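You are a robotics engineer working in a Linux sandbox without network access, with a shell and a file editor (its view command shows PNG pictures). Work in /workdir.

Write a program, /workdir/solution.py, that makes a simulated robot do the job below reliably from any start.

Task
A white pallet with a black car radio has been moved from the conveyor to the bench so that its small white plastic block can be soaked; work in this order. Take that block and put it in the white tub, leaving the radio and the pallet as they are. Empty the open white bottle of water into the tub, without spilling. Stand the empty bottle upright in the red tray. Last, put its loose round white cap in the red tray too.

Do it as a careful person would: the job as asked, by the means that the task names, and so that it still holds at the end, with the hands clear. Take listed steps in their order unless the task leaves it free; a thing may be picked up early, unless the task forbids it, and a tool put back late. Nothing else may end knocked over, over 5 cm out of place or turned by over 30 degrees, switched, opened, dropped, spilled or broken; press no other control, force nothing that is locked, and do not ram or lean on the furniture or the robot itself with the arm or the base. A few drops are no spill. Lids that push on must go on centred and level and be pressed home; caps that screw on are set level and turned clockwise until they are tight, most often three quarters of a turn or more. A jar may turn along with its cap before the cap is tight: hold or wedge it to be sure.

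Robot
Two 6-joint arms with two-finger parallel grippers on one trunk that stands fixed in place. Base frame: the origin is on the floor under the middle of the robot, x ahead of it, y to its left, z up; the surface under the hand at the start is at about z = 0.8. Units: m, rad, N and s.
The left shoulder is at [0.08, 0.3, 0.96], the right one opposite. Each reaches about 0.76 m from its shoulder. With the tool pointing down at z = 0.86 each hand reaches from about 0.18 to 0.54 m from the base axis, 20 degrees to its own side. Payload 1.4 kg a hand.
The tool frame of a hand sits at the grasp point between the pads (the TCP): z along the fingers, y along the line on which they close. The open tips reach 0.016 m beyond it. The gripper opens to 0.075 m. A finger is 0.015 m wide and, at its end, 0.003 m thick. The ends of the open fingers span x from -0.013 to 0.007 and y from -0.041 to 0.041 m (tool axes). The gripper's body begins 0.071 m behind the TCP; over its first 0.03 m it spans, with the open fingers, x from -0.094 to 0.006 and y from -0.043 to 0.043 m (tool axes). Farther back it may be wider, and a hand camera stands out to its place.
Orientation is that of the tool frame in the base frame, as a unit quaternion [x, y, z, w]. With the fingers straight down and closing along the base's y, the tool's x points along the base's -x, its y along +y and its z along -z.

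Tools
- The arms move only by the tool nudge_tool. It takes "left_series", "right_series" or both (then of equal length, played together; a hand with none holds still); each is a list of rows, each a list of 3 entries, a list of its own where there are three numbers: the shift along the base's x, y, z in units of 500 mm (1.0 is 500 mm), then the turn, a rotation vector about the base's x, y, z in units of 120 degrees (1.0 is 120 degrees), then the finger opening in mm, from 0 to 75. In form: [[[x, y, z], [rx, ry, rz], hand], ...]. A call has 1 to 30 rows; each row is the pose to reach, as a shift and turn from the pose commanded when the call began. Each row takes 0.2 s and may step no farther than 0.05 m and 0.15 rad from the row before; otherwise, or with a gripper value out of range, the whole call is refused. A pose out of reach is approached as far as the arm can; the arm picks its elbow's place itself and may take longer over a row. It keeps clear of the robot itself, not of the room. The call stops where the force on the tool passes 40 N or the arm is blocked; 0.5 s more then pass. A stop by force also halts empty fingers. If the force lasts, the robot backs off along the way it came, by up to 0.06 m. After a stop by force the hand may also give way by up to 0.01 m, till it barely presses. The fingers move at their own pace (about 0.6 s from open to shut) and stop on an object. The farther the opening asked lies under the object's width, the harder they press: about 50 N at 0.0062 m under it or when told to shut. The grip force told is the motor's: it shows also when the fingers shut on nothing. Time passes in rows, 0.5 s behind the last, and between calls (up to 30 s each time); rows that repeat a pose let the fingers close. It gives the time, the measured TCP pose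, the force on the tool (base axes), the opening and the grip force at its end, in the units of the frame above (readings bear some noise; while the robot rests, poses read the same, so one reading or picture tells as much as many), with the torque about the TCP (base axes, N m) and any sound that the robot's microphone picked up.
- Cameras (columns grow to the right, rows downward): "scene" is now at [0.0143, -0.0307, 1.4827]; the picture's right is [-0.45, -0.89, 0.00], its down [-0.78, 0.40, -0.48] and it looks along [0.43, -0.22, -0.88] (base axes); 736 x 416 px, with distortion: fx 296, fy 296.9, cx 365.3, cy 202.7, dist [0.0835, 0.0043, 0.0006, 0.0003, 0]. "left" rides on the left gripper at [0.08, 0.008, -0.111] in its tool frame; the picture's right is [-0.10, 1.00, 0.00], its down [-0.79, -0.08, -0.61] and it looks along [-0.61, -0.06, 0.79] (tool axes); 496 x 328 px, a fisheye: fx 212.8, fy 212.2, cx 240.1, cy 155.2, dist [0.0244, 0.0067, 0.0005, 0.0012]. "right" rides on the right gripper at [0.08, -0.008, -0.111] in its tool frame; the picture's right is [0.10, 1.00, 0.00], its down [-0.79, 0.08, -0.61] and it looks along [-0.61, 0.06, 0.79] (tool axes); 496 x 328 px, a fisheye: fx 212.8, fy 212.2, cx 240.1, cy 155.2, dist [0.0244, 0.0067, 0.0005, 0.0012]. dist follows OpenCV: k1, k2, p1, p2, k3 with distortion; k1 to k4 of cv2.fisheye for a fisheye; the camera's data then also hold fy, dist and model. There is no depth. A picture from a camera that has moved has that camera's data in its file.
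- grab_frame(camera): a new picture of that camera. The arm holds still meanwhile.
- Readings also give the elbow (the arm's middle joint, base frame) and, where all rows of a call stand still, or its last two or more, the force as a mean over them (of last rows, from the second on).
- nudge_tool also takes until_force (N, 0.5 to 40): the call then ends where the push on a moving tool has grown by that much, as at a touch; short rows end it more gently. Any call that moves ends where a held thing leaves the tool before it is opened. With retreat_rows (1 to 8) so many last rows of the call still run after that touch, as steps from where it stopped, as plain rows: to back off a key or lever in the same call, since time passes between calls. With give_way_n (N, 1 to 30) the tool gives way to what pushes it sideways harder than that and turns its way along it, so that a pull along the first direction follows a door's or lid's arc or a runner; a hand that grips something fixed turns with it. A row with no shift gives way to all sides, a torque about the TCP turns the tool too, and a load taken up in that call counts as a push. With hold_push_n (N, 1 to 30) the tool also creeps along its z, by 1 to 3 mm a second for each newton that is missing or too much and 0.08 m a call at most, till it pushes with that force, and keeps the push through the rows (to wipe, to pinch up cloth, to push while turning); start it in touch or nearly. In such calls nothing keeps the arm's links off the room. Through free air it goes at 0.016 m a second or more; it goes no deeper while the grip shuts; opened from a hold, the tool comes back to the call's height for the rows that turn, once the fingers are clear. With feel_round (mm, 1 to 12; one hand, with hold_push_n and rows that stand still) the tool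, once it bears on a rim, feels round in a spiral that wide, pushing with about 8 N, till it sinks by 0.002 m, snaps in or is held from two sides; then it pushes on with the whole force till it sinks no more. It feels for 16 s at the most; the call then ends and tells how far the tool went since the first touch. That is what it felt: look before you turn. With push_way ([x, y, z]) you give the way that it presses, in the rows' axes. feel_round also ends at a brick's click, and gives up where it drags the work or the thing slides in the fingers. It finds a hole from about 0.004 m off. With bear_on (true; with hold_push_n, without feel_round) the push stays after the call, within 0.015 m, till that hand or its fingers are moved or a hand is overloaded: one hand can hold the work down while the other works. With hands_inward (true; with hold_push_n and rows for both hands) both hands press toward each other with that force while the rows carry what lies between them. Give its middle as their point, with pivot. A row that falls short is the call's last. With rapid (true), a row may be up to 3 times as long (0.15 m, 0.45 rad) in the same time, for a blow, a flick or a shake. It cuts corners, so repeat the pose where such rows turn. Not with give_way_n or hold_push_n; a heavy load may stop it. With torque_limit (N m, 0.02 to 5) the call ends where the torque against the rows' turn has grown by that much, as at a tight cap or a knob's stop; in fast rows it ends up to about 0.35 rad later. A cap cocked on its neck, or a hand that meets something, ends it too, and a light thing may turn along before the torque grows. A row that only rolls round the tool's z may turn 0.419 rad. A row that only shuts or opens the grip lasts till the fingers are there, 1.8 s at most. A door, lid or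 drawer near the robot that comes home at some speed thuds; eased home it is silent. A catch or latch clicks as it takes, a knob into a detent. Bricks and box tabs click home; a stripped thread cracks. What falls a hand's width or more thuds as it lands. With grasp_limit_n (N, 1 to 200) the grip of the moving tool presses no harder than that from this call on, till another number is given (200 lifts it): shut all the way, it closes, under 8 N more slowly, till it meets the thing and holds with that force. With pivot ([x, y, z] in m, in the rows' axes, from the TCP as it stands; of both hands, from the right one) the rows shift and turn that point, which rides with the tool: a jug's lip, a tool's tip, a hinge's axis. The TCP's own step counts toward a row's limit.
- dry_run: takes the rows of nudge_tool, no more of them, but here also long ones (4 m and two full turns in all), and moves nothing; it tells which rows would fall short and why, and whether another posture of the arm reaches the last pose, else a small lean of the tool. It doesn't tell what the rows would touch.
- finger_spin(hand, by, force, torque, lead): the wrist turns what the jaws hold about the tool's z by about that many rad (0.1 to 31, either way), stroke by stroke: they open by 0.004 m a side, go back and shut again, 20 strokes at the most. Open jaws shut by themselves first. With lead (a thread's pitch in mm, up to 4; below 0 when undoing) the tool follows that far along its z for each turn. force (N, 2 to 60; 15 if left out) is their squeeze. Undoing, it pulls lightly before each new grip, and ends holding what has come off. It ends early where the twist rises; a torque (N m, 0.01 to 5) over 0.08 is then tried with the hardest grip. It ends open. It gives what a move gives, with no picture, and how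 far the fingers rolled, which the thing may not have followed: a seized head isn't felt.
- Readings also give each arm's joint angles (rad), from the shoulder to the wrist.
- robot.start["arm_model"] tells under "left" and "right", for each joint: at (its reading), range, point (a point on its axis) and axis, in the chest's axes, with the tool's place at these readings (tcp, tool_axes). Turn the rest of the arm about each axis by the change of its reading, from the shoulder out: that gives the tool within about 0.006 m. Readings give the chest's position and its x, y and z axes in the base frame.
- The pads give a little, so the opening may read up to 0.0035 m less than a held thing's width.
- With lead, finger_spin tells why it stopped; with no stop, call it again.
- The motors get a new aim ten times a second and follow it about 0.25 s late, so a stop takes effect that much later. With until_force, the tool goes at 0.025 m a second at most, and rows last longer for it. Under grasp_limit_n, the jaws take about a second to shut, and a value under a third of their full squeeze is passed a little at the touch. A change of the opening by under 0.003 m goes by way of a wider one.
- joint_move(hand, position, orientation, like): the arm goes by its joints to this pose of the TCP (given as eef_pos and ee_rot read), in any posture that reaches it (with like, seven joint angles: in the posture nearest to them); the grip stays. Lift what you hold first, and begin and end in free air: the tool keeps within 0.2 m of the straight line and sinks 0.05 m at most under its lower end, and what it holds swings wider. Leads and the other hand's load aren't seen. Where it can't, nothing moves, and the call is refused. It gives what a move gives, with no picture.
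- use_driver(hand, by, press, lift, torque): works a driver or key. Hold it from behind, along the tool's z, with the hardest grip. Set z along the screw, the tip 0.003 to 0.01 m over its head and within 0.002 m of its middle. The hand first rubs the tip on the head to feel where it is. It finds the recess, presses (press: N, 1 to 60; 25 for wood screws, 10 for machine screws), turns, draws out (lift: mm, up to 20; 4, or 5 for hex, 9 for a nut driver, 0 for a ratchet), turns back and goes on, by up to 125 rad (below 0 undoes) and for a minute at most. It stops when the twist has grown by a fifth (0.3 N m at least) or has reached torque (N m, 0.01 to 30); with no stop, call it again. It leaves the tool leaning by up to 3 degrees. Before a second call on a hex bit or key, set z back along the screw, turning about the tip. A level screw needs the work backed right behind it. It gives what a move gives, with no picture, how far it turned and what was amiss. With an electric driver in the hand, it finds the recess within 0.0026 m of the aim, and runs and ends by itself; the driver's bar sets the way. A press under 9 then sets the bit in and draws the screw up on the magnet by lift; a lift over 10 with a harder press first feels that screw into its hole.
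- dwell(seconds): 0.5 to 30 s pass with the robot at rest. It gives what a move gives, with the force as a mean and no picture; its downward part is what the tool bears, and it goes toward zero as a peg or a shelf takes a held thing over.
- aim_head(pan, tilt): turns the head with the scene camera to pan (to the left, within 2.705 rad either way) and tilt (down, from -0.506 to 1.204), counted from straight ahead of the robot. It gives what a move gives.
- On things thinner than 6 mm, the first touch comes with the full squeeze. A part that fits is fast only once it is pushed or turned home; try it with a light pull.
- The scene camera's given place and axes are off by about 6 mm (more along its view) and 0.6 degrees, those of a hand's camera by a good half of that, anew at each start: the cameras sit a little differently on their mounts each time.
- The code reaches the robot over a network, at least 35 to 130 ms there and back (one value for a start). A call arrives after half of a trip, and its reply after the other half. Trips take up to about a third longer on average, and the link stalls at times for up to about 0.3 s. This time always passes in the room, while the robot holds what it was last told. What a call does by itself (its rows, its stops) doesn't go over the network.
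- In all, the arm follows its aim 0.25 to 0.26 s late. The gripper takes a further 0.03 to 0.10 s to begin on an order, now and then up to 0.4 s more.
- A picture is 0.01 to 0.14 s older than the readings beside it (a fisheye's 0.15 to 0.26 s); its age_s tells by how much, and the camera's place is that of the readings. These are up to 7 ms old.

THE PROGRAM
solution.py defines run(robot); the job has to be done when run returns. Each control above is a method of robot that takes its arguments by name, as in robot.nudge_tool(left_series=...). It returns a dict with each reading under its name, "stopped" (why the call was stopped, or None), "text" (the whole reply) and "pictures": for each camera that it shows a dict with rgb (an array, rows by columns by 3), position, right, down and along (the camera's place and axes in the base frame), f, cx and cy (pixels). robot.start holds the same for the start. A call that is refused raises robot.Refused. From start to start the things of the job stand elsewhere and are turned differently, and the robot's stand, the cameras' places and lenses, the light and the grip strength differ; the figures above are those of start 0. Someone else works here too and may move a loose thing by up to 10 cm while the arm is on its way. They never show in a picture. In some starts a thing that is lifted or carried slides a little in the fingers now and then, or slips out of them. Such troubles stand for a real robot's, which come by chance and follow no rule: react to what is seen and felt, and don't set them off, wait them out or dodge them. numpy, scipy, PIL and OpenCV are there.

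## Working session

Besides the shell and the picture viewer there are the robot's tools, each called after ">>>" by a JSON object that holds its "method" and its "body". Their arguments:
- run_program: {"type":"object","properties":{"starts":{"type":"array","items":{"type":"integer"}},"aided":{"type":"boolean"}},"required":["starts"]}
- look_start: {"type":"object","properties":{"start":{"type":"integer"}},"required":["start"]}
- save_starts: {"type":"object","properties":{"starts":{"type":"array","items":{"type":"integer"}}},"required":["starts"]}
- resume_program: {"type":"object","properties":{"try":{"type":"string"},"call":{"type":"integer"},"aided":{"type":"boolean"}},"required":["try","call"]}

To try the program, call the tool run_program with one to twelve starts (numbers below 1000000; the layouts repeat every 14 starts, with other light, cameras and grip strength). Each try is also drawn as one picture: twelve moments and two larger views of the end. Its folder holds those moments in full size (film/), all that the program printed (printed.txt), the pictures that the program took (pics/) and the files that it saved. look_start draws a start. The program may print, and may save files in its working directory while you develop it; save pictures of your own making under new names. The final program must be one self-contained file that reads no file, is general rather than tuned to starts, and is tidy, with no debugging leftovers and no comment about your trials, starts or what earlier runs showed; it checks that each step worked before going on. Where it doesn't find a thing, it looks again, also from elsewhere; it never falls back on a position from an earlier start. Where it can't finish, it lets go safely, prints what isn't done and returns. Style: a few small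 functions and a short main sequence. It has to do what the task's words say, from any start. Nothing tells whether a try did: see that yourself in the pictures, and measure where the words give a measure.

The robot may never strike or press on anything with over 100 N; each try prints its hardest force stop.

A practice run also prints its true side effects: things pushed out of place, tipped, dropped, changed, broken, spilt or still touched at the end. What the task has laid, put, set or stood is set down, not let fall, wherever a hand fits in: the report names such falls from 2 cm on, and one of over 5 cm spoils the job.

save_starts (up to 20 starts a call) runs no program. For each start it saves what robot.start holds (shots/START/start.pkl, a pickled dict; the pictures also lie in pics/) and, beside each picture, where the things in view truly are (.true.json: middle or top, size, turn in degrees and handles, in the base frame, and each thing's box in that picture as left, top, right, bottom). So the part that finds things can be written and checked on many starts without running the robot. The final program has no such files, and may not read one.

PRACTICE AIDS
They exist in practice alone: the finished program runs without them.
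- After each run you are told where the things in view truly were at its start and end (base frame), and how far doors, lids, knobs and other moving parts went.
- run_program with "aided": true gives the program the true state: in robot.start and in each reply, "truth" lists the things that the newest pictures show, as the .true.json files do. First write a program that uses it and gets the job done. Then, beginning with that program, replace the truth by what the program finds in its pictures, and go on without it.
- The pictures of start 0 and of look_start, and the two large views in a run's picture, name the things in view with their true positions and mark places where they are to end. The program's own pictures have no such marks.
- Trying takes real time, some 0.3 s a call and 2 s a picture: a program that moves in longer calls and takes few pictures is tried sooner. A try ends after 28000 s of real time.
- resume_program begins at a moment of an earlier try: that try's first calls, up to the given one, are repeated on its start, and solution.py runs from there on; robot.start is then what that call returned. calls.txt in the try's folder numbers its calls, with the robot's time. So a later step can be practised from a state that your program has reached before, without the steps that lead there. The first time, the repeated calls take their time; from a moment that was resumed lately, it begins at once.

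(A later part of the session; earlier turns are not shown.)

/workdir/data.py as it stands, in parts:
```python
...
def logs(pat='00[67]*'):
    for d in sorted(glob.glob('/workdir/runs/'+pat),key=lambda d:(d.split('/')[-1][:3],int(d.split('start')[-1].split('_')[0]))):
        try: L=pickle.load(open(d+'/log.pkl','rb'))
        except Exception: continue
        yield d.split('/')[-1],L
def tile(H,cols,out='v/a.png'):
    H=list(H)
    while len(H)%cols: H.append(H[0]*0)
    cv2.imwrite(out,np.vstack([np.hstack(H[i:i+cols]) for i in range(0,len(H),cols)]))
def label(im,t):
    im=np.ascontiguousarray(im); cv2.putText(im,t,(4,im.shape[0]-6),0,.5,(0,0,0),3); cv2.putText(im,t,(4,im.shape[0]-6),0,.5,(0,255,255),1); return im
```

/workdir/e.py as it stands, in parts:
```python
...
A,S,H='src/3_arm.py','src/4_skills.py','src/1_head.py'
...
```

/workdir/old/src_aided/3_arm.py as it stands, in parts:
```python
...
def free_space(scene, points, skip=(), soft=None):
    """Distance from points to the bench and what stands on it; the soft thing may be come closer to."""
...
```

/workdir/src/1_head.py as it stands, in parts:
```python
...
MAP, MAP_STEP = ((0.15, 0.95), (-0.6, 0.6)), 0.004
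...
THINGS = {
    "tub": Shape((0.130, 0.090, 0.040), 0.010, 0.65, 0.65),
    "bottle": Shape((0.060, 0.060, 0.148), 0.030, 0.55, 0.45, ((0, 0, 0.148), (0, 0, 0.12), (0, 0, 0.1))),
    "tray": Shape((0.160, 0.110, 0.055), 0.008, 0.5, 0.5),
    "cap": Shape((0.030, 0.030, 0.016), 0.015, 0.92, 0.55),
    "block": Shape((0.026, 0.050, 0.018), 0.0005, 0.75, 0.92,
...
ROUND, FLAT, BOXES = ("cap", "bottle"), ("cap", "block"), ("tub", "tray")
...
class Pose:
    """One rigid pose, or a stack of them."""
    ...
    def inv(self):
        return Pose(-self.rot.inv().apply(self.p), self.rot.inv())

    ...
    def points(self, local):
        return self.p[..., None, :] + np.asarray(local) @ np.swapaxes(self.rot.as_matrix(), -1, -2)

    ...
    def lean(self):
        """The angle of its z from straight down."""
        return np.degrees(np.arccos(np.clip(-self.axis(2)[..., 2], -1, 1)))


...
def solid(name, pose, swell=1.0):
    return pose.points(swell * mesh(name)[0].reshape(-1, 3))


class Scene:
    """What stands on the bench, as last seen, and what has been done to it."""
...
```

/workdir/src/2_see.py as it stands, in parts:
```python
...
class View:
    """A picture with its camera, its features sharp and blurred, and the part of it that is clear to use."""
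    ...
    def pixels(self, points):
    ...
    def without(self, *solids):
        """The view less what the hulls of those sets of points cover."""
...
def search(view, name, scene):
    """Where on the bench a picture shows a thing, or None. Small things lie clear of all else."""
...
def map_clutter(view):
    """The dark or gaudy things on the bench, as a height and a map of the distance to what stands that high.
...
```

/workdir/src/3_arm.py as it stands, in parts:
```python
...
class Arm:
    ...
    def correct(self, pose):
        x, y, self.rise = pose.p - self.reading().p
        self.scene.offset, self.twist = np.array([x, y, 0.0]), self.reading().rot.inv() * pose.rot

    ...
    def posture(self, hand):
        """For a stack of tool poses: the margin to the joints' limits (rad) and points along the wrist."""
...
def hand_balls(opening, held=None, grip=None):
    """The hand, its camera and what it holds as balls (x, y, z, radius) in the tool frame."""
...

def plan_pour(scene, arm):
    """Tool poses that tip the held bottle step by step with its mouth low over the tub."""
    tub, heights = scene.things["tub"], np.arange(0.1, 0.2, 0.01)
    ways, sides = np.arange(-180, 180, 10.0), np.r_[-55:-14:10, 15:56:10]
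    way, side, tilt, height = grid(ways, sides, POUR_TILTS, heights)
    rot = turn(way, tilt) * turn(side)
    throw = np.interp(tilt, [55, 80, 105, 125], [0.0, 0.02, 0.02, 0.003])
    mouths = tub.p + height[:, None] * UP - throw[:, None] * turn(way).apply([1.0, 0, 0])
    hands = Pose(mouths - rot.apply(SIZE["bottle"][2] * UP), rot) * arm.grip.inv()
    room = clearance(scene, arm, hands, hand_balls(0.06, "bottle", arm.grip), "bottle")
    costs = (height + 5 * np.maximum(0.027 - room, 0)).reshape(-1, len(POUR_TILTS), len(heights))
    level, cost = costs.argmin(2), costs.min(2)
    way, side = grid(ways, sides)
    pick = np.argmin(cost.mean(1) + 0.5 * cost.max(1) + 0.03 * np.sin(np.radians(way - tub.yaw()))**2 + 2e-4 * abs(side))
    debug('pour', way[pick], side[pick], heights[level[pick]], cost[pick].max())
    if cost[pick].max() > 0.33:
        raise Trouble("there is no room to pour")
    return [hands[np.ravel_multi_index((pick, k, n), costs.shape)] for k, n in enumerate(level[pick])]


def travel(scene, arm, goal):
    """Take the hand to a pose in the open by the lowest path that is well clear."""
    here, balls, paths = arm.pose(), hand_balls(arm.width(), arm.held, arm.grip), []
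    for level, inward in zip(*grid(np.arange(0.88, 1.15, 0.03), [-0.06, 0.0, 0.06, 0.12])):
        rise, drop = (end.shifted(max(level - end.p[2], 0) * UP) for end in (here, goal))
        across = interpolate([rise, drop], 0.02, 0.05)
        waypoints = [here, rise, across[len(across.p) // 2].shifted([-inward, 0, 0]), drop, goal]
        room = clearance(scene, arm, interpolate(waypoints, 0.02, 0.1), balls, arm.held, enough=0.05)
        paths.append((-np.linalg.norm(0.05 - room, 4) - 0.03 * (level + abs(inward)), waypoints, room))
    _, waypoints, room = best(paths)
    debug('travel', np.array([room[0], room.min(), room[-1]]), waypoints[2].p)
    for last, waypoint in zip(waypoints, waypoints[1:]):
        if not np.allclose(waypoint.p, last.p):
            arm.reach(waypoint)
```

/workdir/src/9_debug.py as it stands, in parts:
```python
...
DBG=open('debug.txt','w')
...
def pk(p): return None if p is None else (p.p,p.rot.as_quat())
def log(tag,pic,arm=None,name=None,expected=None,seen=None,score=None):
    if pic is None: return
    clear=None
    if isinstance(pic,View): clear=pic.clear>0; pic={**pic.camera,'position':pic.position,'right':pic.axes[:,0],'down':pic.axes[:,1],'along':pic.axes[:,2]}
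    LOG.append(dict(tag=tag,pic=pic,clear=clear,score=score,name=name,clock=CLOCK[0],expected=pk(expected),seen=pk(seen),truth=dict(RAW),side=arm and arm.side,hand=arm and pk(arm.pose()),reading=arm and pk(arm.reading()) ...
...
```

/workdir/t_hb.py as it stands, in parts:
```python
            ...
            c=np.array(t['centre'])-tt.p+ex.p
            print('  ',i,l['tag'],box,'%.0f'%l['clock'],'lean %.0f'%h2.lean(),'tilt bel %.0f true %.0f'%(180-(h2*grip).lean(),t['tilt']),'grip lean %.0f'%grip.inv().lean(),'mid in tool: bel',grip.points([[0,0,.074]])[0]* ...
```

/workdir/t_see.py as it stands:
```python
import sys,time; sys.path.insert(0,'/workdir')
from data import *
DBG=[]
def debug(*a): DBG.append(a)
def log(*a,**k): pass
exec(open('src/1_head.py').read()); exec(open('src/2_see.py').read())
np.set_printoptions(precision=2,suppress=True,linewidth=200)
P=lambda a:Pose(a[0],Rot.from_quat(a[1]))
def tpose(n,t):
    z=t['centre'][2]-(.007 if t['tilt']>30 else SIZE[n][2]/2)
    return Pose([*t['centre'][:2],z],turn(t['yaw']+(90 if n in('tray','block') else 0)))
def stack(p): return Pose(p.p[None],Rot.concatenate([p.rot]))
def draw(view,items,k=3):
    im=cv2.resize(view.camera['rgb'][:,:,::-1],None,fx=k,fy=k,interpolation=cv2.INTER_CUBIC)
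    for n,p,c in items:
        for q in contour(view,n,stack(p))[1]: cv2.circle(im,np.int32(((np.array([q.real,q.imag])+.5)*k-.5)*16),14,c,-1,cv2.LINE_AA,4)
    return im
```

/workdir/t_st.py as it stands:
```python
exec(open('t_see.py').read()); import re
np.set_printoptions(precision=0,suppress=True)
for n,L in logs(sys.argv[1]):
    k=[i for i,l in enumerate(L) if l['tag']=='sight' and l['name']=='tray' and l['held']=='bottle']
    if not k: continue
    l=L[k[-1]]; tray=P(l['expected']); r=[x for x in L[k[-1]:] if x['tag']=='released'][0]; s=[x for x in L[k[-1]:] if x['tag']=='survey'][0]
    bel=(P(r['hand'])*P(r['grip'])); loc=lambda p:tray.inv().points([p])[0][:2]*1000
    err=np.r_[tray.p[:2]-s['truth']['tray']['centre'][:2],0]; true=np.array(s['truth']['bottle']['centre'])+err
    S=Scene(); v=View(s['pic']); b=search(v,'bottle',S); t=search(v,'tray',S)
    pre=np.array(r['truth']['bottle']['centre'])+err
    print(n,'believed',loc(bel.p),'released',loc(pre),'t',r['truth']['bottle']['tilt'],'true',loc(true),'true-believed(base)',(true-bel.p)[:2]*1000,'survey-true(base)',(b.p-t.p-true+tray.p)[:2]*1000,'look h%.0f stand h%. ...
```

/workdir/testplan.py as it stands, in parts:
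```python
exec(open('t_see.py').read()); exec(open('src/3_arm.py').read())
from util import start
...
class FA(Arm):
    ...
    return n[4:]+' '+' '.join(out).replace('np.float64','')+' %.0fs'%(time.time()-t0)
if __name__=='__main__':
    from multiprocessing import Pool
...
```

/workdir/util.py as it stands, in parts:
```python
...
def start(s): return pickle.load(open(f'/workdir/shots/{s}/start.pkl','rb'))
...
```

>>> {"method": "run_program", "body": {"starts": [44,48,38,28,29,31], "aided": true}}

```text
start 44: the program ran to its end; ended at 251 s after 137 calls; force stops 0; side effects: none; picture: runs/013_start44/film.png
truly, at the start (base frame, m): small white edge block middle [0.522, 0.242, 0.809], turned -90.0 degrees; sponge tub middle [0.459, 0.011, 0.82], turned -163.0 degrees; rinse water bottle middle [0.627, -0.091, 0.874], turned 90.0 degrees; reject tray top [0.434, -0.194, 0.804], turned 171.0 degrees; lid middle [0.45, 0.11, 0.808], turned -90.0 degrees; reject tray middle [0.434, -0.194, 0.827], turned 171.0 degrees; radio lower left soft key middle [0.577, 0.311, 0.881], slid to -0.0 (shut 0.0, open 0.001); radio back key middle [0.571, 0.276, 0.844], slid to -0.0 (shut 0.0, open 0.001); radio volume knob middle [0.57, 0.348, 0.855], turned to 0.0 degrees (shut 0.0, open 270.0); radio upper left soft key middle [0.58, 0.311, 0.902], slid to -0.0 (shut 0.0, open 0.001); radio test key middle [0.58, 0.337, 0.888], slid to -0.0 (shut 0.0, open 0.001); radio seek key middle [0.57, 0.25, 0.844], slid to -0.0 (shut 0.0, open 0.001); radio disc key middle [0.582, 0.337, 0.904], slid to -0.0 (shut 0.0, open 0.001); radio mute key middle [0.582, 0.356, 0.888], slid to -0.0 (shut 0.0, open 0.001); radio am key middle [0.584, 0.337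, 0.92], slid to -0.0 (shut 0.0, open 0.001); radio aux key middle [0.584, 0.356, 0.904], slid to -0.0 (shut 0.0, open 0.001)
truly, at the end (base frame, m): small white edge block middle [0.458, 0.01, 0.813], turned -165.0 degrees; sponge tub middle [0.459, 0.011, 0.82], turned -163.0 degrees; rinse water bottle middle [0.468, -0.166, 0.878], turned 22.0 degrees; reject tray top [0.444, -0.19, 0.804], turned 170.0 degrees; lid middle [0.45, -0.224, 0.812], turned -6.0 degrees; reject tray middle [0.444, -0.19, 0.827], turned 170.0 degrees; radio fm key middle [0.586, 0.356, 0.92], slid to -0.0 (shut 0.0, open 0.001); radio power key middle [0.588, 0.346, 0.936], slid to -0.0 (shut 0.0, open 0.001); radio aux key middle [0.584, 0.356, 0.904], slid to -0.0 (shut 0.0, open 0.001); radio mute key middle [0.582, 0.356, 0.888], slid to -0.0 (shut 0.0, open 0.001); radio am key middle [0.584, 0.337, 0.92], slid to -0.0 (shut 0.0, open 0.001); radio disc key middle [0.582, 0.337, 0.904], slid to -0.0 (shut 0.0, open 0.001); radio test key middle [0.58, 0.337, 0.888], slid to -0.0 (shut 0.0, open 0.001); radio volume knob middle [0.57, 0.348, 0.855], turned to 0.0 degrees (shut 0.0, open 270.0); radio upper left soft key middle [0.58, 0.311, 0.902], slid to -0.0 (shut 0.0, open 0.001); radio lower left soft key middle [0.577, 0.311, 0.881], slid to -0.0 (shut 0.0, open 0.001)
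truly, parts that move: radio lower left soft key slides from 0 (shut) to 1 (open) mm: -0 at the start, -0 to -0 on the way, -0 at the end; radio back key slides from 0 (shut) to 1 (open) mm: -0 at the start, -0 to -0 on the way, -0 at the end; radio volume knob turns from 0 (shut) to 270 (open) degrees: 0 at the start, 0 to 0 on the way, 0 at the end; radio upper left soft key slides from 0 (shut) to 1 (open) mm: -0 at the start, -0 to -0 on the way, -0 at the end; radio test key slides from 0 (shut) to 1 (open) mm: -0 at the start, -0 to -0 on the way, -0 at the end; radio seek key slides from 0 (shut) to 1 (open) mm: -0 at the start, -0 to -0 on the way, -0 at the end; radio disc key slides from 0 (shut) to 1 (open) mm: -0 at the start, -0 to -0 on the way, -0 at the end; radio mute key slides from 0 (shut) to 1 (open) mm: -0 at the start, -0 to -0 on the way, -0 at the end
Done.

start 48: the program ran to its end; ended at 249 s after 134 calls; force stops 0; side effects: none; picture: runs/013_start48/film.png
truly, at the start (base frame, m): small white edge block middle [0.472, 0.242, 0.809], turned -90.0 degrees; sponge tub middle [0.451, 0.009, 0.82], turned 163.0 degrees; rinse water bottle middle [0.652, 0.042, 0.874], turned 24.0 degrees; reject tray top [0.412, -0.176, 0.804], turned 121.0 degrees; lid middle [0.4, 0.11, 0.808], turned -90.0 degrees; reject tray middle [0.412, -0.176, 0.827], turned 121.0 degrees; radio back key middle [0.521, 0.276, 0.844], slid to -0.0 (shut 0.0, open 0.001); radio volume knob middle [0.52, 0.348, 0.855], turned to 0.0 degrees (shut 0.0, open 270.0); radio seek key middle [0.52, 0.25, 0.844], slid to -0.0 (shut 0.0, open 0.001); radio tone key middle [0.521, 0.224, 0.844], slid to -0.0 (shut 0.0, open 0.001); radio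 lower right soft key middle [0.527, 0.188, 0.881], slid to -0.0 (shut 0.0, open 0.001); radio upper right soft key middle [0.53, 0.188, 0.902], slid to -0.0 (shut 0.0, open 0.001); radio star key middle [0.529, 0.168, 0.882], slid to -0.0 (shut 0.0, open 0.001); radio number seven key middle [0.53, 0.168, 0.895], slid to -0.0 (shut 0.0, open 0.001); radio number four key middle [0.532, 0.168, 0.908], slid to -0.0 (shut 0.0, open 0.001); radio number one key middle [0.534, 0.168, 0.921], slid to -0.0 (shut 0.0, open 0.001)
truly, at the end (base frame, m): sponge tub middle [0.451, 0.009, 0.82], turned 163.0 degrees; rinse water bottle middle [0.38, -0.193, 0.878], turned 55.0 degrees; reject tray top [0.412, -0.175, 0.804], turned 122.0 degrees; lid middle [0.435, -0.15, 0.812], turned -48.0 degrees; reject tray middle [0.412, -0.175, 0.827], turned 122.0 degrees; radio fm key middle [0.536, 0.356, 0.92], slid to -0.0 (shut 0.0, open 0.001); radio power key middle [0.538, 0.346, 0.936], slid to -0.0 (shut 0.0, open 0.001); radio aux key middle [0.534, 0.356, 0.904], slid to -0.0 (shut 0.0, open 0.001); radio mute key middle [0.532, 0.356, 0.888], slid to -0.0 (shut 0.0, open 0.001); radio am key middle [0.534, 0.337, 0.92], slid to -0.0 (shut 0.0, open 0.001); radio disc key middle [0.532, 0.337, 0.904], slid to -0.0 (shut 0.0, open 0.001); radio test key middle [0.53, 0.337, 0.888], slid to -0.0 (shut 0.0, open 0.001); radio volume knob middle [0.521, 0.348, 0.855], turned to 0.0 degrees (shut 0.0, open 270.0); printer lid middle [0.51, 0.81, 0.882], turned to -0.0 degrees (shut 0.0, open 110.0); radio upper left soft key middle [0.53, 0.311, 0.902], slid to -0.0 (shut 0.0, open 0.001); label printer middle [0.476, 0.81, 0.839], turned -90.0 degrees
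truly, parts that move: radio back key slides from 0 (shut) to 1 (open) mm: -0 at the start, -0 to -0 on the way, -0 at the end; radio volume knob turns from 0 (shut) to 270 (open) degrees: 0 at the start, 0 to 0 on the way, 0 at the end; radio seek key slides from 0 (shut) to 1 (open) mm: -0 at the start, -0 to -0 on the way, -0 at the end; radio tone key slides from 0 (shut) to 1 (open) mm: -0 at the start, -0 to -0 on the way, -0 at the end; radio lower right soft key slides from 0 (shut) to 1 (open) mm: -0 at the start, -0 to -0 on the way, -0 at the end; radio upper right soft key slides from 0 (shut) to 1 (open) mm: -0 at the start, -0 to -0 on the way, -0 at the end; radio star key slides from 0 (shut) to 1 (open) mm: -0 at the start, -0 to -0 on the way, -0 at the end; radio number seven key slides from 0 (shut) to 1 (open) mm: -0 at the start, -0 to -0 on the way, -0 at the end
Done.

start 38: the program ran to its end; ended at 244 s after 132 calls; force stops 0; side effects: none; picture: runs/013_start38/film.png
truly, at the start (base frame, m): small white edge block middle [0.472, 0.292, 0.809], turned -90.0 degrees; sponge tub middle [0.427, 0.07, 0.82], turned 4.0 degrees; rinse water bottle middle [0.678, 0.04, 0.874], turned 1.0 degrees; reject tray top [0.456, -0.181, 0.804], turned 105.0 degrees; lid middle [0.4, 0.16, 0.808], turned -90.0 degrees; reject tray middle [0.456, -0.181, 0.827], turned 105.0 degrees; electric screwdriver middle [0.617, -0.207, 0.831], turned -90.0 degrees; screwdriver direction slider middle [0.617, -0.17, 0.853], slid to 0.0 (shut 0.0, open 0.009); radio volume knob middle [0.52, 0.398, 0.855], turned to 0.0 degrees (shut 0.0, open 270.0); radio mute key middle [0.532, 0.406, 0.888], slid to -0.0 (shut 0.0, open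 0.001); radio aux key middle [0.534, 0.406, 0.904], slid to -0.0 (shut 0.0, open 0.001); radio fm key middle [0.536, 0.406, 0.92], slid to -0.0 (shut 0.0, open 0.001); radio test key middle [0.53, 0.387, 0.888], slid to -0.0 (shut 0.0, open 0.001); radio disc key middle [0.532, 0.387, 0.904], slid to -0.0 (shut 0.0, open 0.001); radio power key middle [0.538, 0.396, 0.936], slid to -0.0 (shut 0.0, open 0.001); radio am key middle [0.534, 0.387, 0.92], slid to -0.0 (shut 0.0, open 0.001)
truly, at the end (base frame, m): sponge tub middle [0.427, 0.07, 0.82], turned 4.0 degrees; rinse water bottle middle [0.499, -0.159, 0.878], turned 22.0 degrees; reject tray top [0.456, -0.181, 0.804], turned 105.0 degrees; lid middle [0.459, -0.214, 0.812], turned -8.0 degrees; reject tray middle [0.456, -0.181, 0.827], turned 105.0 degrees; radio power key middle [0.538, 0.396, 0.936], slid to -0.0 (shut 0.0, open 0.001); radio fm key middle [0.536, 0.406, 0.92], slid to -0.0 (shut 0.0, open 0.001); radio aux key middle [0.534, 0.406, 0.904], slid to -0.0 (shut 0.0, open 0.001); radio am key middle [0.534, 0.387, 0.92], slid to -0.0 (shut 0.0, open 0.001); radio mute key middle [0.532, 0.406, 0.888], slid to -0.0 (shut 0.0, open 0.001); radio disc key middle [0.532, 0.387, 0.904], slid to -0.0 (shut 0.0, open 0.001); radio test key middle [0.53, 0.387, 0.888], slid to -0.0 (shut 0.0, open 0.001); radio upper left soft key middle [0.53, 0.361, 0.902], slid to -0.0 (shut 0.0, open 0.001); radio volume knob middle [0.52, 0.398, 0.855], turned to 0.0 degrees (shut 0.0, open 270.0); radio lower left soft key middle [0.527, 0.361, 0.881], slid to -0.0 (shut 0.0, open 0.001); radio back key middle [0.521, 0.326, 0.844], slid to -0.0 (shut 0.0, open 0.001)
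truly, parts that move: screwdriver direction slider slides from 0 (shut) to 9 (open) mm: 0 at the start, 0 to 0 on the way, 0 at the end; radio volume knob turns from 0 (shut) to 270 (open) degrees: 0 at the start, 0 to 0 on the way, 0 at the end; radio mute key slides from 0 (shut) to 1 (open) mm: -0 at the start, -0 to -0 on the way, -0 at the end; radio aux key slides from 0 (shut) to 1 (open) mm: -0 at the start, -0 to -0 on the way, -0 at the end; radio fm key slides from 0 (shut) to 1 (open) mm: -0 at the start, -0 to -0 on the way, -0 at the end; radio test key slides from 0 (shut) to 1 (open) mm: -0 at the start, -0 to -0 on the way, -0 at the end; radio disc key slides from 0 (shut) to 1 (open) mm: -0 at the start, -0 to -0 on the way, -0 at the end; radio power key slides from 0 (shut) to 1 (open) mm: -0 at the start, -0 to -0 on the way, -0 at the end
Done.

start 28: the program ran to its end; ended at 252 s after 136 calls; force stops 0; side effects: none; picture: runs/013_start28/film.png
truly, at the start (base frame, m): small white edge block middle [0.472, 0.142, 0.809], turned -90.0 degrees; sponge tub middle [0.584, -0.073, 0.82], turned 178.0 degrees; rinse water bottle middle [0.562, -0.177, 0.874], turned 12.0 degrees; reject tray top [0.405, -0.222, 0.804], turned 58.0 degrees; lid middle [0.4, 0.01, 0.808], turned -90.0 degrees; reject tray middle [0.405, -0.222, 0.827], turned 58.0 degrees; radio volume knob middle [0.52, 0.248, 0.855], turned to 0.0 degrees (shut 0.0, open 270.0); radio aux key middle [0.534, 0.256, 0.904], slid to -0.0 (shut 0.0, open 0.001); radio test key middle [0.53, 0.237, 0.888], slid to -0.0 (shut 0.0, open 0.001); radio fm key middle [0.536, 0.256, 0.92], slid to -0.0 (shut 0.0, open 0.001); radio disc key middle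 [0.532, 0.237, 0.904], slid to -0.0 (shut 0.0, open 0.001); radio am key middle [0.534, 0.237, 0.92], slid to -0.0 (shut 0.0, open 0.001); radio lower left soft key middle [0.527, 0.211, 0.881], slid to -0.0 (shut 0.0, open 0.001); radio power key middle [0.538, 0.246, 0.936], slid to -0.0 (shut 0.0, open 0.001); radio upper left soft key middle [0.53, 0.211, 0.902], slid to -0.0 (shut 0.0, open 0.001); radio back key middle [0.521, 0.176, 0.844], slid to -0.0 (shut 0.0, open 0.001)
truly, at the end (base frame, m): sponge tub middle [0.584, -0.072, 0.82], turned 179.0 degrees; rinse water bottle middle [0.445, -0.246, 0.878], turned 95.0 degrees; reject tray top [0.405, -0.222, 0.804], turned 58.0 degrees; lid middle [0.4, -0.222, 0.812], turned -31.0 degrees; reject tray middle [0.405, -0.222, 0.827], turned 58.0 degrees; blue print button middle [0.434, 0.68, 0.877], slid to -0.0 (shut 0.0, open 0.002); printer lid middle [0.51, 0.71, 0.882], turned to -0.0 degrees (shut 0.0, open 110.0); label printer middle [0.476, 0.71, 0.839], turned -90.0 degrees; radio fm key middle [0.537, 0.26, 0.92], slid to -0.0 (shut 0.0, open 0.001); radio power key middle [0.538, 0.25, 0.936], slid to -0.0 (shut 0.0, open 0.001); radio aux key middle [0.535, 0.26, 0.904], slid to -0.0 (shut 0.0, open 0.001); radio mute key middle [0.532, 0.26, 0.888], slid to -0.0 (shut 0.0, open 0.001); radio am key middle [0.534, 0.24, 0.92], slid to -0.0 (shut 0.0, open 0.001); radio disc key middle [0.532, 0.24, 0.904], slid to -0.0 (shut 0.0, open 0.001); marker pen middle [0.405, 0.835, 0.809], turned -20.0 degrees; sponge middle [0.63, 0.515, 0.816]
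truly, parts that move: radio volume knob turns from 0 (shut) to 270 (open) degrees: 0 at the start, 0 to 0 on the way, 0 at the end; radio aux key slides from 0 (shut) to 1 (open) mm: -0 at the start, -0 to -0 on the way, -0 at the end; radio test key slides from 0 (shut) to 1 (open) mm: -0 at the start, -0 to -0 on the way, -0 at the end; radio fm key slides from 0 (shut) to 1 (open) mm: -0 at the start, -0 to -0 on the way, -0 at the end; radio disc key slides from 0 (shut) to 1 (open) mm: -0 at the start, -0 to -0 on the way, -0 at the end; radio am key slides from 0 (shut) to 1 (open) mm: -0 at the start, -0 to -0 on the way, -0 at the end; radio lower left soft key slides from 0 (shut) to 1 (open) mm: -0 at the start, -0 to -0 on the way, -0 at the end; radio power key slides from 0 (shut) to 1 (open) mm: -0 at the start, -0 to -0 on the way, -0 at the end
Done.

start 29: the program ran to its end; ended at 238 s after 134 calls; force stops 0; side effects: none; picture: runs/013_start29/film.png
truly, at the start (base frame, m): small white edge block middle [0.422, 0.192, 0.809], turned -90.0 degrees; sponge tub middle [0.522, -0.037, 0.82], turned -18.0 degrees; rinse water bottle middle [0.509, -0.167, 0.874], turned -178.0 degrees; reject tray top [0.368, -0.231, 0.804], turned -93.0 degrees; lid middle [0.35, 0.06, 0.808], turned -90.0 degrees; reject tray middle [0.368, -0.231, 0.827], turned -93.0 degrees; radio volume knob middle [0.47, 0.298, 0.855], turned to 0.0 degrees (shut 0.0, open 270.0); radio test key middle [0.48, 0.287, 0.888], slid to -0.0 (shut 0.0, open 0.001); radio lower left soft key middle [0.477, 0.261, 0.881], slid to -0.0 (shut 0.0, open 0.001); radio mute key middle [0.482, 0.306, 0.888], slid to -0.0 (shut 0.0, open 0.001); screwdriver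 direction slider middle [0.567, -0.27, 0.853], slid to 0.0 (shut 0.0, open 0.009); radio disc key middle [0.482, 0.287, 0.904], slid to -0.0 (shut 0.0, open 0.001); radio aux key middle [0.484, 0.306, 0.904], slid to -0.0 (shut 0.0, open 0.001); radio upper left soft key middle [0.48, 0.261, 0.902], slid to -0.0 (shut 0.0, open 0.001); electric screwdriver middle [0.567, -0.307, 0.831], turned -90.0 degrees; radio am key middle [0.484, 0.287, 0.92], slid to -0.0 (shut 0.0, open 0.001)
truly, at the end (base frame, m): sponge tub middle [0.522, -0.037, 0.82], turned -18.0 degrees; rinse water bottle middle [0.41, -0.237, 0.878], turned -81.0 degrees; reject tray top [0.368, -0.231, 0.804], turned -93.0 degrees; lid middle [0.357, -0.243, 0.812], turned -26.0 degrees; reject tray middle [0.368, -0.231, 0.827], turned -93.0 degrees; blue print button middle [0.384, 0.73, 0.877], slid to -0.0 (shut 0.0, open 0.002); printer lid middle [0.46, 0.76, 0.882], turned to -0.0 degrees (shut 0.0, open 110.0); label printer middle [0.426, 0.76, 0.839], turned -90.0 degrees; radio fm key middle [0.486, 0.306, 0.92], slid to -0.0 (shut 0.0, open 0.001); radio power key middle [0.488, 0.296, 0.936], slid to -0.0 (shut 0.0, open 0.001); radio aux key middle [0.484, 0.306, 0.904], slid to -0.0 (shut 0.0, open 0.001); radio mute key middle [0.482, 0.306, 0.888], slid to -0.0 (shut 0.0, open 0.001); radio am key middle [0.484, 0.287, 0.92], slid to -0.0 (shut 0.0, open 0.001); radio disc key middle [0.482, 0.287, 0.904], slid to -0.0 (shut 0.0, open 0.001); radio test key middle [0.48, 0.287, 0.888], slid to -0.0 (shut 0.0, open 0.001); radio volume knob middle [0.47, 0.298, 0.855], turned to 0.0 degrees (shut 0.0, open 270.0)
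truly, parts that move: radio volume knob turns from 0 (shut) to 270 (open) degrees: 0 at the start, 0 to 0 on the way, 0 at the end; radio test key slides from 0 (shut) to 1 (open) mm: -0 at the start, -0 to -0 on the way, -0 at the end; radio lower left soft key slides from 0 (shut) to 1 (open) mm: -0 at the start, -0 to -0 on the way, -0 at the end; radio mute key slides from 0 (shut) to 1 (open) mm: -0 at the start, -0 to -0 on the way, -0 at the end; screwdriver direction slider slides from 0 (shut) to 9 (open) mm: 0 at the start, 0 to 0 on the way, 0 at the end; radio disc key slides from 0 (shut) to 1 (open) mm: -0 at the start, -0 to -0 on the way, -0 at the end; radio aux key slides from 0 (shut) to 1 (open) mm: -0 at the start, -0 to -0 on the way, -0 at the end; radio upper left soft key slides from 0 (shut) to 1 (open) mm: -0 at the start, -0 to -0 on the way, -0 at the end
Done.

start 31: the program ran to its end; ended at 423 s after 207 calls; force stops 0; side effects: water bottle tipped; spilled 107 ml or g; water bottle was dropped, not set down; something was spilt; picture: runs/013_start31/film.png
truly, at the start (base frame, m): small white edge block middle [0.504, 0.151, 0.809], turned 93.0 degrees; sponge tub middle [0.585, -0.072, 0.82], turned -172.0 degrees; rinse water bottle middle [0.622, -0.205, 0.874], turned -9.0 degrees; reject tray top [0.507, -0.288, 0.804], turned 180.0 degrees; lid middle [0.45, 0.01, 0.808], turned -90.0 degrees; reject tray middle [0.507, -0.288, 0.827], turned 180.0 degrees; radio volume knob middle [0.57, 0.248, 0.855], turned to 0.0 degrees (shut 0.0, open 270.0); radio mute key middle [0.582, 0.256, 0.888], slid to -0.0 (shut 0.0, open 0.001); radio aux key middle [0.584, 0.256, 0.904], slid to -0.0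 (shut 0.0, open 0.001); radio test key middle [0.58, 0.237, 0.888], slid to -0.0 (shut 0.0, open 0.001); radio disc key middle [0.582, 0.237, 0.904], slid to -0.0 (shut 0.0, open 0.001); radio fm key middle [0.586, 0.256, 0.92], slid to -0.0 (shut 0.0, open 0.001); radio lower left soft key middle [0.577, 0.211, 0.881], slid to -0.0 (shut 0.0, open 0.001); radio am key middle [0.584, 0.237, 0.92], slid to -0.0 (shut 0.0, open 0.001); radio upper left soft key middle [0.58, 0.211, 0.902], slid to -0.0 (shut 0.0, open 0.001); radio power key middle [0.588, 0.246, 0.936], slid to -0.0 (shut 0.0, open 0.001)
truly, at the end (base frame, m): small white edge block middle [0.594, -0.071, 0.813], turned 31.0 degrees; sponge tub middle [0.585, -0.072, 0.82], turned -172.0 degrees; rinse water bottle middle [0.284, -0.792, 0.03], turned 32.0 degrees; reject tray top [0.507, -0.288, 0.804], turned 180.0 degrees; lid middle [0.45, 0.01, 0.808], turned -90.0 degrees; reject tray middle [0.507, -0.288, 0.827], turned 180.0 degrees; label printer middle [0.526, 0.71, 0.839], turned -90.0 degrees; printer lid middle [0.56, 0.71, 0.882], turned to -0.0 degrees (shut 0.0, open 110.0); radio fm key middle [0.586, 0.256, 0.92], slid to -0.0 (shut 0.0, open 0.001); radio power key middle [0.588, 0.246, 0.936], slid to -0.0 (shut 0.0, open 0.001); radio aux key middle [0.584, 0.256, 0.904], slid to -0.0 (shut 0.0, open 0.001); radio mute key middle [0.582, 0.256, 0.888], slid to -0.0 (shut 0.0, open 0.001); radio am key middle [0.584, 0.237, 0.92], slid to -0.0 (shut 0.0, open 0.001); radio disc key middle [0.582, 0.237, 0.904], slid to -0.0 (shut 0.0, open 0.001); radio volume knob middle [0.57, 0.248, 0.855], turned to 0.0 degrees (shut 0.0, open 270.0); radio test key middle [0.58, 0.237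, 0.888], slid to -0.0 (shut 0.0, open 0.001)
truly, parts that move: radio volume knob turns from 0 (shut) to 270 (open) degrees: 0 at the start, 0 to 0 on the way, 0 at the end; radio mute key slides from 0 (shut) to 1 (open) mm: -0 at the start, -0 to -0 on the way, -0 at the end; radio aux key slides from 0 (shut) to 1 (open) mm: -0 at the start, -0 to -0 on the way, -0 at the end; radio test key slides from 0 (shut) to 1 (open) mm: -0 at the start, -0 to -0 on the way, -0 at the end; radio disc key slides from 0 (shut) to 1 (open) mm: -0 at the start, -0 to -0 on the way, -0 at the end; radio fm key slides from 0 (shut) to 1 (open) mm: -0 at the start, -0 to -0 on the way, -0 at the end; radio lower left soft key slides from 0 (shut) to 1 (open) mm: -0 at the start, -0 to -0 on the way, -0 at the end; radio am key slides from 0 (shut) to 1 (open) mm: -0 at the start, -0 to -0 on the way, -0 at the end
the bottle is not in the fingers
there is no room to pour
there is no room to pour
there is no room to pour
there is no room to pour
there is no room to pour
there is no room to pour
the bottle is not in the fingers
the bottle is not where it was
the bottle is not where it was
the bottle is not where it was
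the bottle is not where it was
Not done: empty the bottle into the tub; stand the bottle in the tray; put the cap in the tray
```

```bash
cd /workdir; python3 rep.py '013*' | sed -E 's/\{[0-9.]+ .(right|left) hand out of reach[^}]*\}/{OOR}/g'; sed -i "s/l\['name'\]=='tray' and/l['name']=='tray' and l['score']>.8 and/" t_st.py; python3 t_st.py '013*'
```

```text
013_start28 s-0.14 
  8.2 take block l m-0.001 h0 l45 blo1.36/11 blo1.42/1 blo1.44/1 cl0,-0,-1 w49.4 rel m0.006 h-51 l46 T0.002 (h1.09/-0) tub1.08/3 foot0,0,0 T-0.019 {OOR} s-0.02 
  62.6 take bottle r m0.029 h-30 l65 bot0.48/17 bot0.59/1 bot0.69/6 bot0.7/3 cl1,2,1 w58.9 (h0.88/7) tub0.97/17 (h0.88/0) tub1.05/5 pour c0.15 (h0.74/1) entry0.86/14 s0.07 (h0.85/-2) tra1.37/14 (h0.92/-0) tra1.35/1 foot-1,1,1 (h0.4/27) entry1.14/9 foot4,0,6 s0.08 
  197.1 take cap l m0.028 h-90 l36 cap1.06/6 cap1.08/2 cl-1,0,-0 w28.3 rel m0.013 h-33 l45 (h0.88/1) tra1.36/9 (h0.57/6) tra1.37/2 foot-0,1,1 s0.08
013_start29 s0.01 
  7.9 take block l m0.001 h0 l45 blo1.38/13 blo1.43/1 blo1.45/3 cl0,-0,0 w49.6 rel m0.01 h42 l42 (h1.19/1) tub1.09/6 foot2,-2,10 {OOR} s0.11 
  62.3 take bottle r m0.027 h-45 l62 bot0.63/10 bot0.54/2 bot0.63/2 bot0.71/3 cl-1,-0,1 w57.3 (h0.98/-2) tub1.03/11 (h0.97/0) tub1.1/1 pour c0.17 (h0.93/0) entry0.66/7 s0.25 (h0.81/-2) tra1.28/8 (h0.82/2) tra1.28/1 foot-0,1,-0 (h0.32/-14) entry1.11/13 foot2,0,4 s0.26 
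  190.1 take cap l m0.028 h-85 l36 cap1.16/12 cap1.15/2 cap1.14/4 cl-0,-0,-3 w28.5 rel m0.011 h-9 l46 (h0.61/2) tra1.31/6 foot1,-0,3 s0.26
013_start31 s-0.09 
  8.2 take block l m0.018 h5 l45 blo1.06/26 blo1.11/2 blo0.94/5 cl0,1,-1 w49.5 rel m0.013 h-61 l45 (h0.6/-5) tub1.06/5 foot1,-0,-1 <block moved -4,2,-11 t0> T0.002 s0.06 
  63.2 take bottle r m0.023 h40 l59 bot0.56/18 bot0.55/4 bot0.74/3 bot0.87/2 cl1,0,1 w58.1 <bottle moved -14,-2,1 t2> {91.7 'stopped in row 6 (right hand): the held thing left the tool; the commanded pose is now the measur} **91.7 the bottle is not in the fingers** s0.07 
  100.7 take bottle r m0.024 h50 l56 bot0.59/8 bot0.57/7 bot0.71/7 bot0.77/2 cl-1,-0,-5 w59.4 (h0.97/-1) tub1.09/17 (h1.03/-2) tub1.17/3 pour c0.52 **143.7 there is no room to pour** s0.06 (h1.07/1) tub0.91/15 (h1.14/0) tub0.98/8 (h1.13/-1) tub1.03/1 pour c0.49 **175.8 there is no room to pour** s0.07 (h1.01/-1) tub1.02/5 pour c0.96 **199.7 there is no room to pour** s0.07 (h1.12/-0) tub1.15/9 (h1.11/-0) tub1.12/1 pour c0.59 **225.2 there is no room to pour** s0.07 (h1.02/-9) tub0.86/15 (h1.07/0) tub1.0/4 pour c0.80 **253.9 there is no room to pour** s0.07 (h0.9/-7) tub0.91/8 pour c0.67 **281.2 there is no room to pour** {291.5 'heard: thud', 'stopped in row 11 (right hand): the held thing left the tool; the commanded pose i} **291.5 the bottle is not in the fingers** <bottle moved -61,-73,0 t90> s0.07 
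  302.7 take bottle r m0.03 h-10 l65 bot0.22/47 **309.2 the bottle is not where it was** s0.07 
  330.0 take bottle r m0.03 h-10 l65 bot0.16/47 **336.5 the bottle is not where it was** s0.07 
  357.8 take bottle r m0.03 h-10 l65 bot0.2/44 **364.4 the bottle is not where it was** s0.07 
  389.7 take bottle r m0.03 h-10 l65 bot0.16/46 **396.4 the bottle is not where it was** s0.06
013_start38 s0.03 
  8.1 take block l m-0.005 h2 l45 blo1.36/9 blo1.34/1 blo1.24/2 cl-1,-0,-1 w49.3 rel m0.023 h-85 l30 T0.010 (h1.39/2) tub1.05/13 (h1.38/-0) tub1.01/2 foot-0,-0,-1 <block moved 1,-5,-7 t45> s0.12 
  62.3 take bottle r m0.024 h30 l65 bot0.69/14 bot0.73/3 bot0.79/4 bot0.8/3 cl1,-1,1 w59.2 (h0.97/0) tub1.0/8 pour c0.16 (h0.9/0) entry1.06/2 s0.29 (h0.87/-0) tra1.21/11 (h0.94/2) tra1.22/2 foot1,0,0 (h0.58/-2) entry0.99/17 foot4,-0,5 s0.29 
  189.5 take cap l m0.028 h-80 l36 cap1.14/23 cap1.13/1 cap1.12/1 cl-0,2,-0 w28.6 rel m0.005 h2 l51 (h0.5/0) tra1.25/10 (h0.72/18) tra1.28/2 foot-1,-0,-1 T0.004 s0.29
013_start44 s0.08 
  8.2 take block l m-0.003 h0 l45 blo1.36/11 blo1.36/1 blo1.22/3 <block moved 1,4,0 t0> cl1,0,3 w49.6 rel m0.023 h-76 l31 (h1.22/1) tub1.08/7 foot-0,0,-1 <block moved -2,2,-3 t0> s0.19 
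  60.1 take bottle r m0.029 h55 l62 bot0.83/29 bot0.8/3 bot0.85/6 bot0.88/3 cl2,2,4 w57.1 (h1.03/-2) tub1.03/20 (h1.08/-2) tub1.03/1 pour c0.15 (h1.06/-0) entry0.44/3 s0.37 (h0.92/4) tra1.15/26 (h0.88/-6) tra1.25/5 foot1,-0,-0 (h0.77/0) entry0.8/16 <bottle moved 7,2,0 t2> <tray moved 8,4,0 t0> foot5,0,14 s0.38 
  194.3 take cap r m0.013 h-20 l48 cap1.07/25 cap1.1/2 cap1.05/4 cl-1,2,-2 w28.6 rel m0.004 h66 l47 T0.000 {OOR} (h1.1/1) tra1.21/12 (h1.11/2) tra1.3/3 foot-0,0,0 <cap moved -4,0,0 t0> s0.38
013_start48 s0.11 
  8.1 take block l m-0.001 h2 l45 blo1.37/7 blo1.35/2 cl3,0,2 w49.4 rel m0.021 h-95 l28 (h1.37/0) tub1.13/7 foot-0,-1,2 <block moved 1,-8,-13 t45> s0.23 
  59.4 take bottle r m0.028 h45 l65 bot0.77/24 bot0.76/3 bot0.75/5 bot0.87/2 cl3,1,0 w57.6 (h0.93/-0) tub1.11/15 (h0.91/-1) tub1.12/1 pour c0.17 (h1.02/-2) entry0.39/2 s0.38 (h1.02/2) tra1.27/10 (h1.06/0) tra1.27/2 foot1,0,-1 (h0.55/19) entry1.06/6 foot0,0,5 s0.38 
  195.7 take cap l m0.028 h-90 l36 cap1.11/18 cap1.13/1 cap1.08/1 cl2,-0,-3 w28.4 rel m0.001 h-48 l37 (h1.2/2) tra1.27/7 foot-0,0,2 <cap moved -4,-1,-6 t0> T0.010 s0.38
013_start28 believed [-44.   5.] released [-47.  -1.] t 0 true [-47.  -1.] true-believed(base) [6. 4.] survey-true(base) [ 4. -3.] look h50 stand h51 tilt 1
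013_start29 believed [42. -7.] released [42. -3.] t 0 true [42. -3.] true-believed(base) [1. 4.] survey-true(base) [ 8. -5.] look h55 stand h55 tilt 0
013_start38 believed [46. -9.] released [47. 10.] t 0 true [47. 10.] true-believed(base) [-3. 19.] survey-true(base) [ 0. -4.] look h55 stand h55 tilt 1
013_start44 believed [ 40. -13.] released [ 28. -20.] t 0 true [ 28. -20.] true-believed(base) [  4. -14.] survey-true(base) [ 4. -1.] look h11 stand h-21 tilt 1
013_start48 believed [-39.  -8.] released [-37.   1.] t 0 true [-37.   1.] true-believed(base) [-3. 10.] survey-true(base) [ 1. -2.] look h70 stand h70 tilt 1
```

```bash
cd /workdir; grep -v search runs/013_start31/debug.txt | sed -n '/take bottle/,$p' | grep -E 'pour|survey|look|offset' | cut -c1-250 | head -24; sed -n '/foot/,/STATE/p' runs/013_start28/debug.txt | head -12 | cut -c1-220
cat > t_x.py <<'E'
exec(open('testplan.py').read().split('def work')[0])
H=[]
for run,k in (('013_start31',1),('013_start31',2),('013_start28',0)):
  for n,L in logs(run):
    l=[l for l in L if l['tag']=='survey'][k]; v=View(l['pic']); S=Scene()
    for name in ('tub','bottle','tray'): S.things[name]=search(v,name,S)
    cl=map_clutter(v.without(*(solid(o,p) for o,p in S.things.items())))
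    x,y=np.meshgrid(*(np.arange(*s,MAP_STEP) for s in MAP),indexing='ij'); q=v.pixels(np.dstack([x,y,0*x+.835]))
    im=cv2.remap(l['pic']['rgb'][:,:,::-1],np.float32(q.real),np.float32(q.imag),cv2.INTER_LINEAR); im=cv2.resize(im,None,fx=2.5,fy=2.5,interpolation=cv2.INTER_CUBIC)
    for (top,d),c in zip(cl,((0,0,255),(0,255,255),(255,0,0))): cv2.drawContours(im,cv2.findContours(np.uint8(cv2.resize(d,None,fx=2.5,fy=2.5)<=0),1,1)[0],-1,c,1)
    H.append(label(im[::-1,::-1][60:440,100:650].copy(),n))
tile(H,3)
E
python3 t_x.py
```

```text
  [75.8] sight bottle 0.56 change [  0.6 -13.   12.7] offset [ 2.5  8.2 12.7] twist [ 1.5 -1.8 -2.1]
  [78.5] sight bottle 0.55 change [ 0.9  4.3 -0.3] offset [ 3.5 12.5 12.4] twist [ 2.4 -1.8 -2.3]
  [81.4] sight bottle 0.74 change [-1.8  1.7  0.4] offset [ 1.7 14.3 12.7] twist [ 1.9 -2.1 -2.3]
  [84.0] sight bottle 0.87 change [ 0.5 -2.2 -0.5] offset [ 2.2 12.  12.2] twist [ 2.1 -2.1 -2.5]
  [100.7] survey {'tub': (array([ 0.589, -0.053]), 7), 'bottle': (array([ 0.615, -0.191]), 10), 'tray': (array([ 0.513, -0.271]), 90), 'cap': (array([0.456, 0.028]), -5), 'block': (array([ 0.606, -0.054]), 122)} shade 0.074426204
  [113.5] sight bottle 0.59 change [ 4.  1. -7.] offset [ 6.2 13.   5.2] twist [ 2.1 -4.  -3.9]
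  [116.1] sight bottle 0.57 change [-3.  -4.9 -4. ] offset [3.2 8.1 1.2] twist [ 1.6 -4.8 -4.1]
  [119.1] sight bottle 0.71 change [0.6 3.5 6.6] offset [ 3.8 11.6  7.8] twist [ 1.2 -4.9 -3.4]
  [121.6] sight bottle 0.77 change [-1.276  1.132  1.285] offset [ 2.5 12.7  9.1] twist [ 2.5 -4.8 -2.6]
  [130.4] look -50.0 25 1 0.26 0.030546289183558707
  [140.0] sight tub 1.09 change [-3.3 15.4 -6.2] offset [-0.9 28.1  2.9] twist [-3.2 -2.8  1.4]
  [143.7] sight tub 1.17 change [-0.3 -1.7 -2.1] offset [-1.1 26.3  0.9] twist [-4.1 -2.4  1.4]
  [143.7] pour -60.0 35 [0.1  0.1  0.1  0.1  0.1  0.1  0.1  0.1  0.1  0.15] 0.5237552011016071
  [143.7] TROUBLE there is no room to pour
  [153.7] survey {'tub': (array([ 0.589, -0.053]), 7), 'tray': (array([ 0.513, -0.273]), 90), 'cap': (array([0.456, 0.028]), 6), 'block': (array([ 0.606, -0.054]), 122)} shade 0.064797856
  [153.7] look 90.0 25 -1 0.26 0.020858408098965976
  [168.3] sight tub 0.91 change [ 2.2 -8.3 11.7] offset [ 1.1 18.  12.6] twist [ 2.  -1.8 -1.8]
  [172.2] sight tub 0.98 change [-4.7  2.8 -6.2] offset [-3.7 20.9  6.4] twist [ 3.8 -1.8 -2.1]
  [175.8] sight tub 1.03 change [-0.4    0.185 -0.97 ] offset [-4.1 21.   5.5] twist [ 4.3 -2.  -2.1]
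  [175.8] pour -60.0 25 [0.11 0.1  0.1  0.1  0.1  0.1  0.1  0.1  0.15 0.15] 0.49385576084640376
  [175.8] TROUBLE there is no room to pour
  [187.2] survey {'tub': (array([ 0.589, -0.053]), 7), 'tray': (array([ 0.513, -0.274]), 89), 'cap': (array([0.456, 0.028]), -4), 'block': (array([ 0.606, -0.054]), 121)} shade 0.0699867
  [187.2] look -50.0 25 1 0.26 0.021850924614901228
  [199.7] sight tub 1.02 change [1.  3.1 4.4] offset [-3.1 24.2  9.8] twist [-2.7 -1.9  1.1]
  [49.8] foot [ 0.584 -0.072  0.815] [0.432 0.357 0.006]
  [53.3] reach [ -0.6   1.4 -15.7]
  [54.5] travel [-0.002 -0.019  0.05 ] [0.43  0.262 1.012]
  [55.6] nudge_tool ['left hand out of reach, approached as far as the arm can: row 2 (row 2: the arm is stretched; short by 0.018 m and 0.0 rad)']
  [61.5] STATE 33
  [182.0] foot [ 0.417 -0.226  0.825] [-1.044  1.143  0.528]
  [182.0] held 0.4 [-1.8 -0.7 26.6] [-0.2  3.6  0.2]
  [182.0] entry 1.14 [ 2.7  7.9 -3.3]
  [186.3] stage [-2.2 -0.  -3.3]
  [187.5] stage [3.6 0.4 6.2]
  [187.5] foot [ 0.441 -0.243  0.807] [3.6 0.4 6.2]
  [191.0] travel [0.048 0.048 0.05 ] [ 0.346 -0.426  0.992]
```

View /workdir/v/a.png

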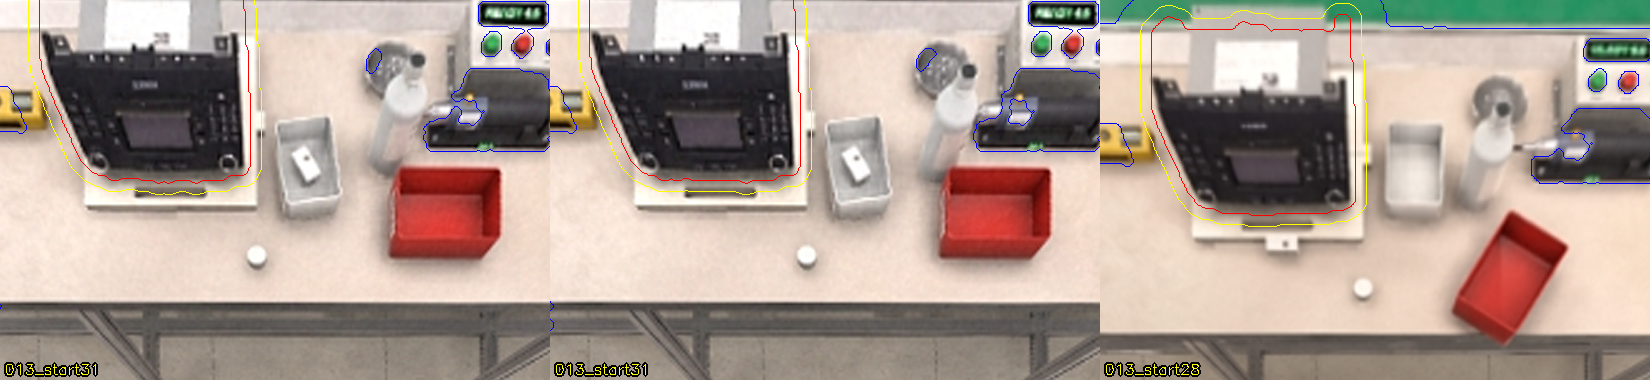

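```bash
cd /workdir; cat > t_pl.py <<'E'
exec(open('testplan.py').read().split('def work')[0])
def restage(L,i,side='right'):
    """scene and arm as they were at log entry i"""
    l=L[i]; s=[x for x in L[:i+1] if x['tag']=='survey'][-1]; v=View(s['pic']); S=Scene()
    for name in THINGS:
        if name in FLAT: S.clutter=map_clutter(v.without(*(solid(o,p) for o,p in S.things.items())))
        p=search(v,name,S) if name!='block' else None
        if p: S.things[name]=p
    class R: start=start(0)
    B=FA(R,S,side); B.at=P(l['reading']); B.held=l['held']; B.grip=l['grip'] and P(l['grip'])
    B.correct(P(l['expected'])*P(l['seen']).inv()*P(l['hand']) if l['seen'] else P(l['hand']))
    return S,B
def show(S,B,poses):
    hs=Pose(np.array([p.p for p in poses]),Rot.concatenate([p.rot for p in poses])); balls=hand_balls(.06,'bottle',B.grip)
    m,links=B.posture(hs); pts=np.concatenate([hs.points(balls[:,:3]),links],1); r=np.r_[balls[:,3],[.042]*4]
    g=S.free_space(pts,bottle=1)-r
    print('  margin',m.round(2),'\n  room',(g.min(1)*1000).round(),'\n  ball',g.argmin(1),len(balls))
if __name__=='__main__':
  src=open('src/3_arm.py').read(); exec(src[src.index('def plan_pour'):src.index('def travel')].replace('> 0.33','> 33'))
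  for n,L in logs('013_start31'):
    for i,l in enumerate(L):
        if l['tag']=='sight' and l['name']=='tub' and l['held']=='bottle' and L[i+1]['tag']!='sight':
            S,B=restage(L,i); print(i,'grip lean %.0f'%B.grip.inv().lean(),B.grip.points([[0,0,.085]])[0]*1000,B.twist.as_rotvec(degrees=True),S.offset)
            p=plan_pour(S,B); print(DBG[-1]); show(S,B,p)
            if i>24: break
E
OMP_NUM_THREADS=1 python3 t_pl.py
```

```text
21 grip lean 48 [ 2.414  0.948 -4.269] [-4.067 -2.413  1.387] [-0.001  0.026  0.   ]
('pour', np.float64(-60.0), np.int64(35), array([0.1 , 0.1 , 0.1 , 0.1 , 0.1 , 0.1 , 0.1 , 0.1 , 0.1 , 0.15]), np.float64(0.5237552011016071))
  margin [ 0.05  0.02  0.01 -0.   -0.02 -0.03 -0.04 -0.08 -0.11 -0.08] 
  room [-8.  1. -1. -2. -2. -2. -0.  5.  7. 32.] 
  ball [74  0  3  1  1  1  1 75 74 76] 77
25 grip lean 48 [ 2.701 -0.691 -4.595] [ 4.263 -2.012 -2.096] [-0.004  0.021  0.   ]
('pour', np.float64(-60.0), np.int64(25), array([0.11, 0.1 , 0.1 , 0.1 , 0.1 , 0.1 , 0.1 , 0.1 , 0.15, 0.15]), np.float64(0.49385576084640376))
  margin [ 0.1   0.1   0.09  0.08  0.07  0.06  0.06  0.04  0.01 -0.13] 
  room [-3.  3. -3. -3. -3. -3. -3.  3. 25. 32.] 
  ball [70  3  3  3  3  3  3  3 76 76] 77
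```

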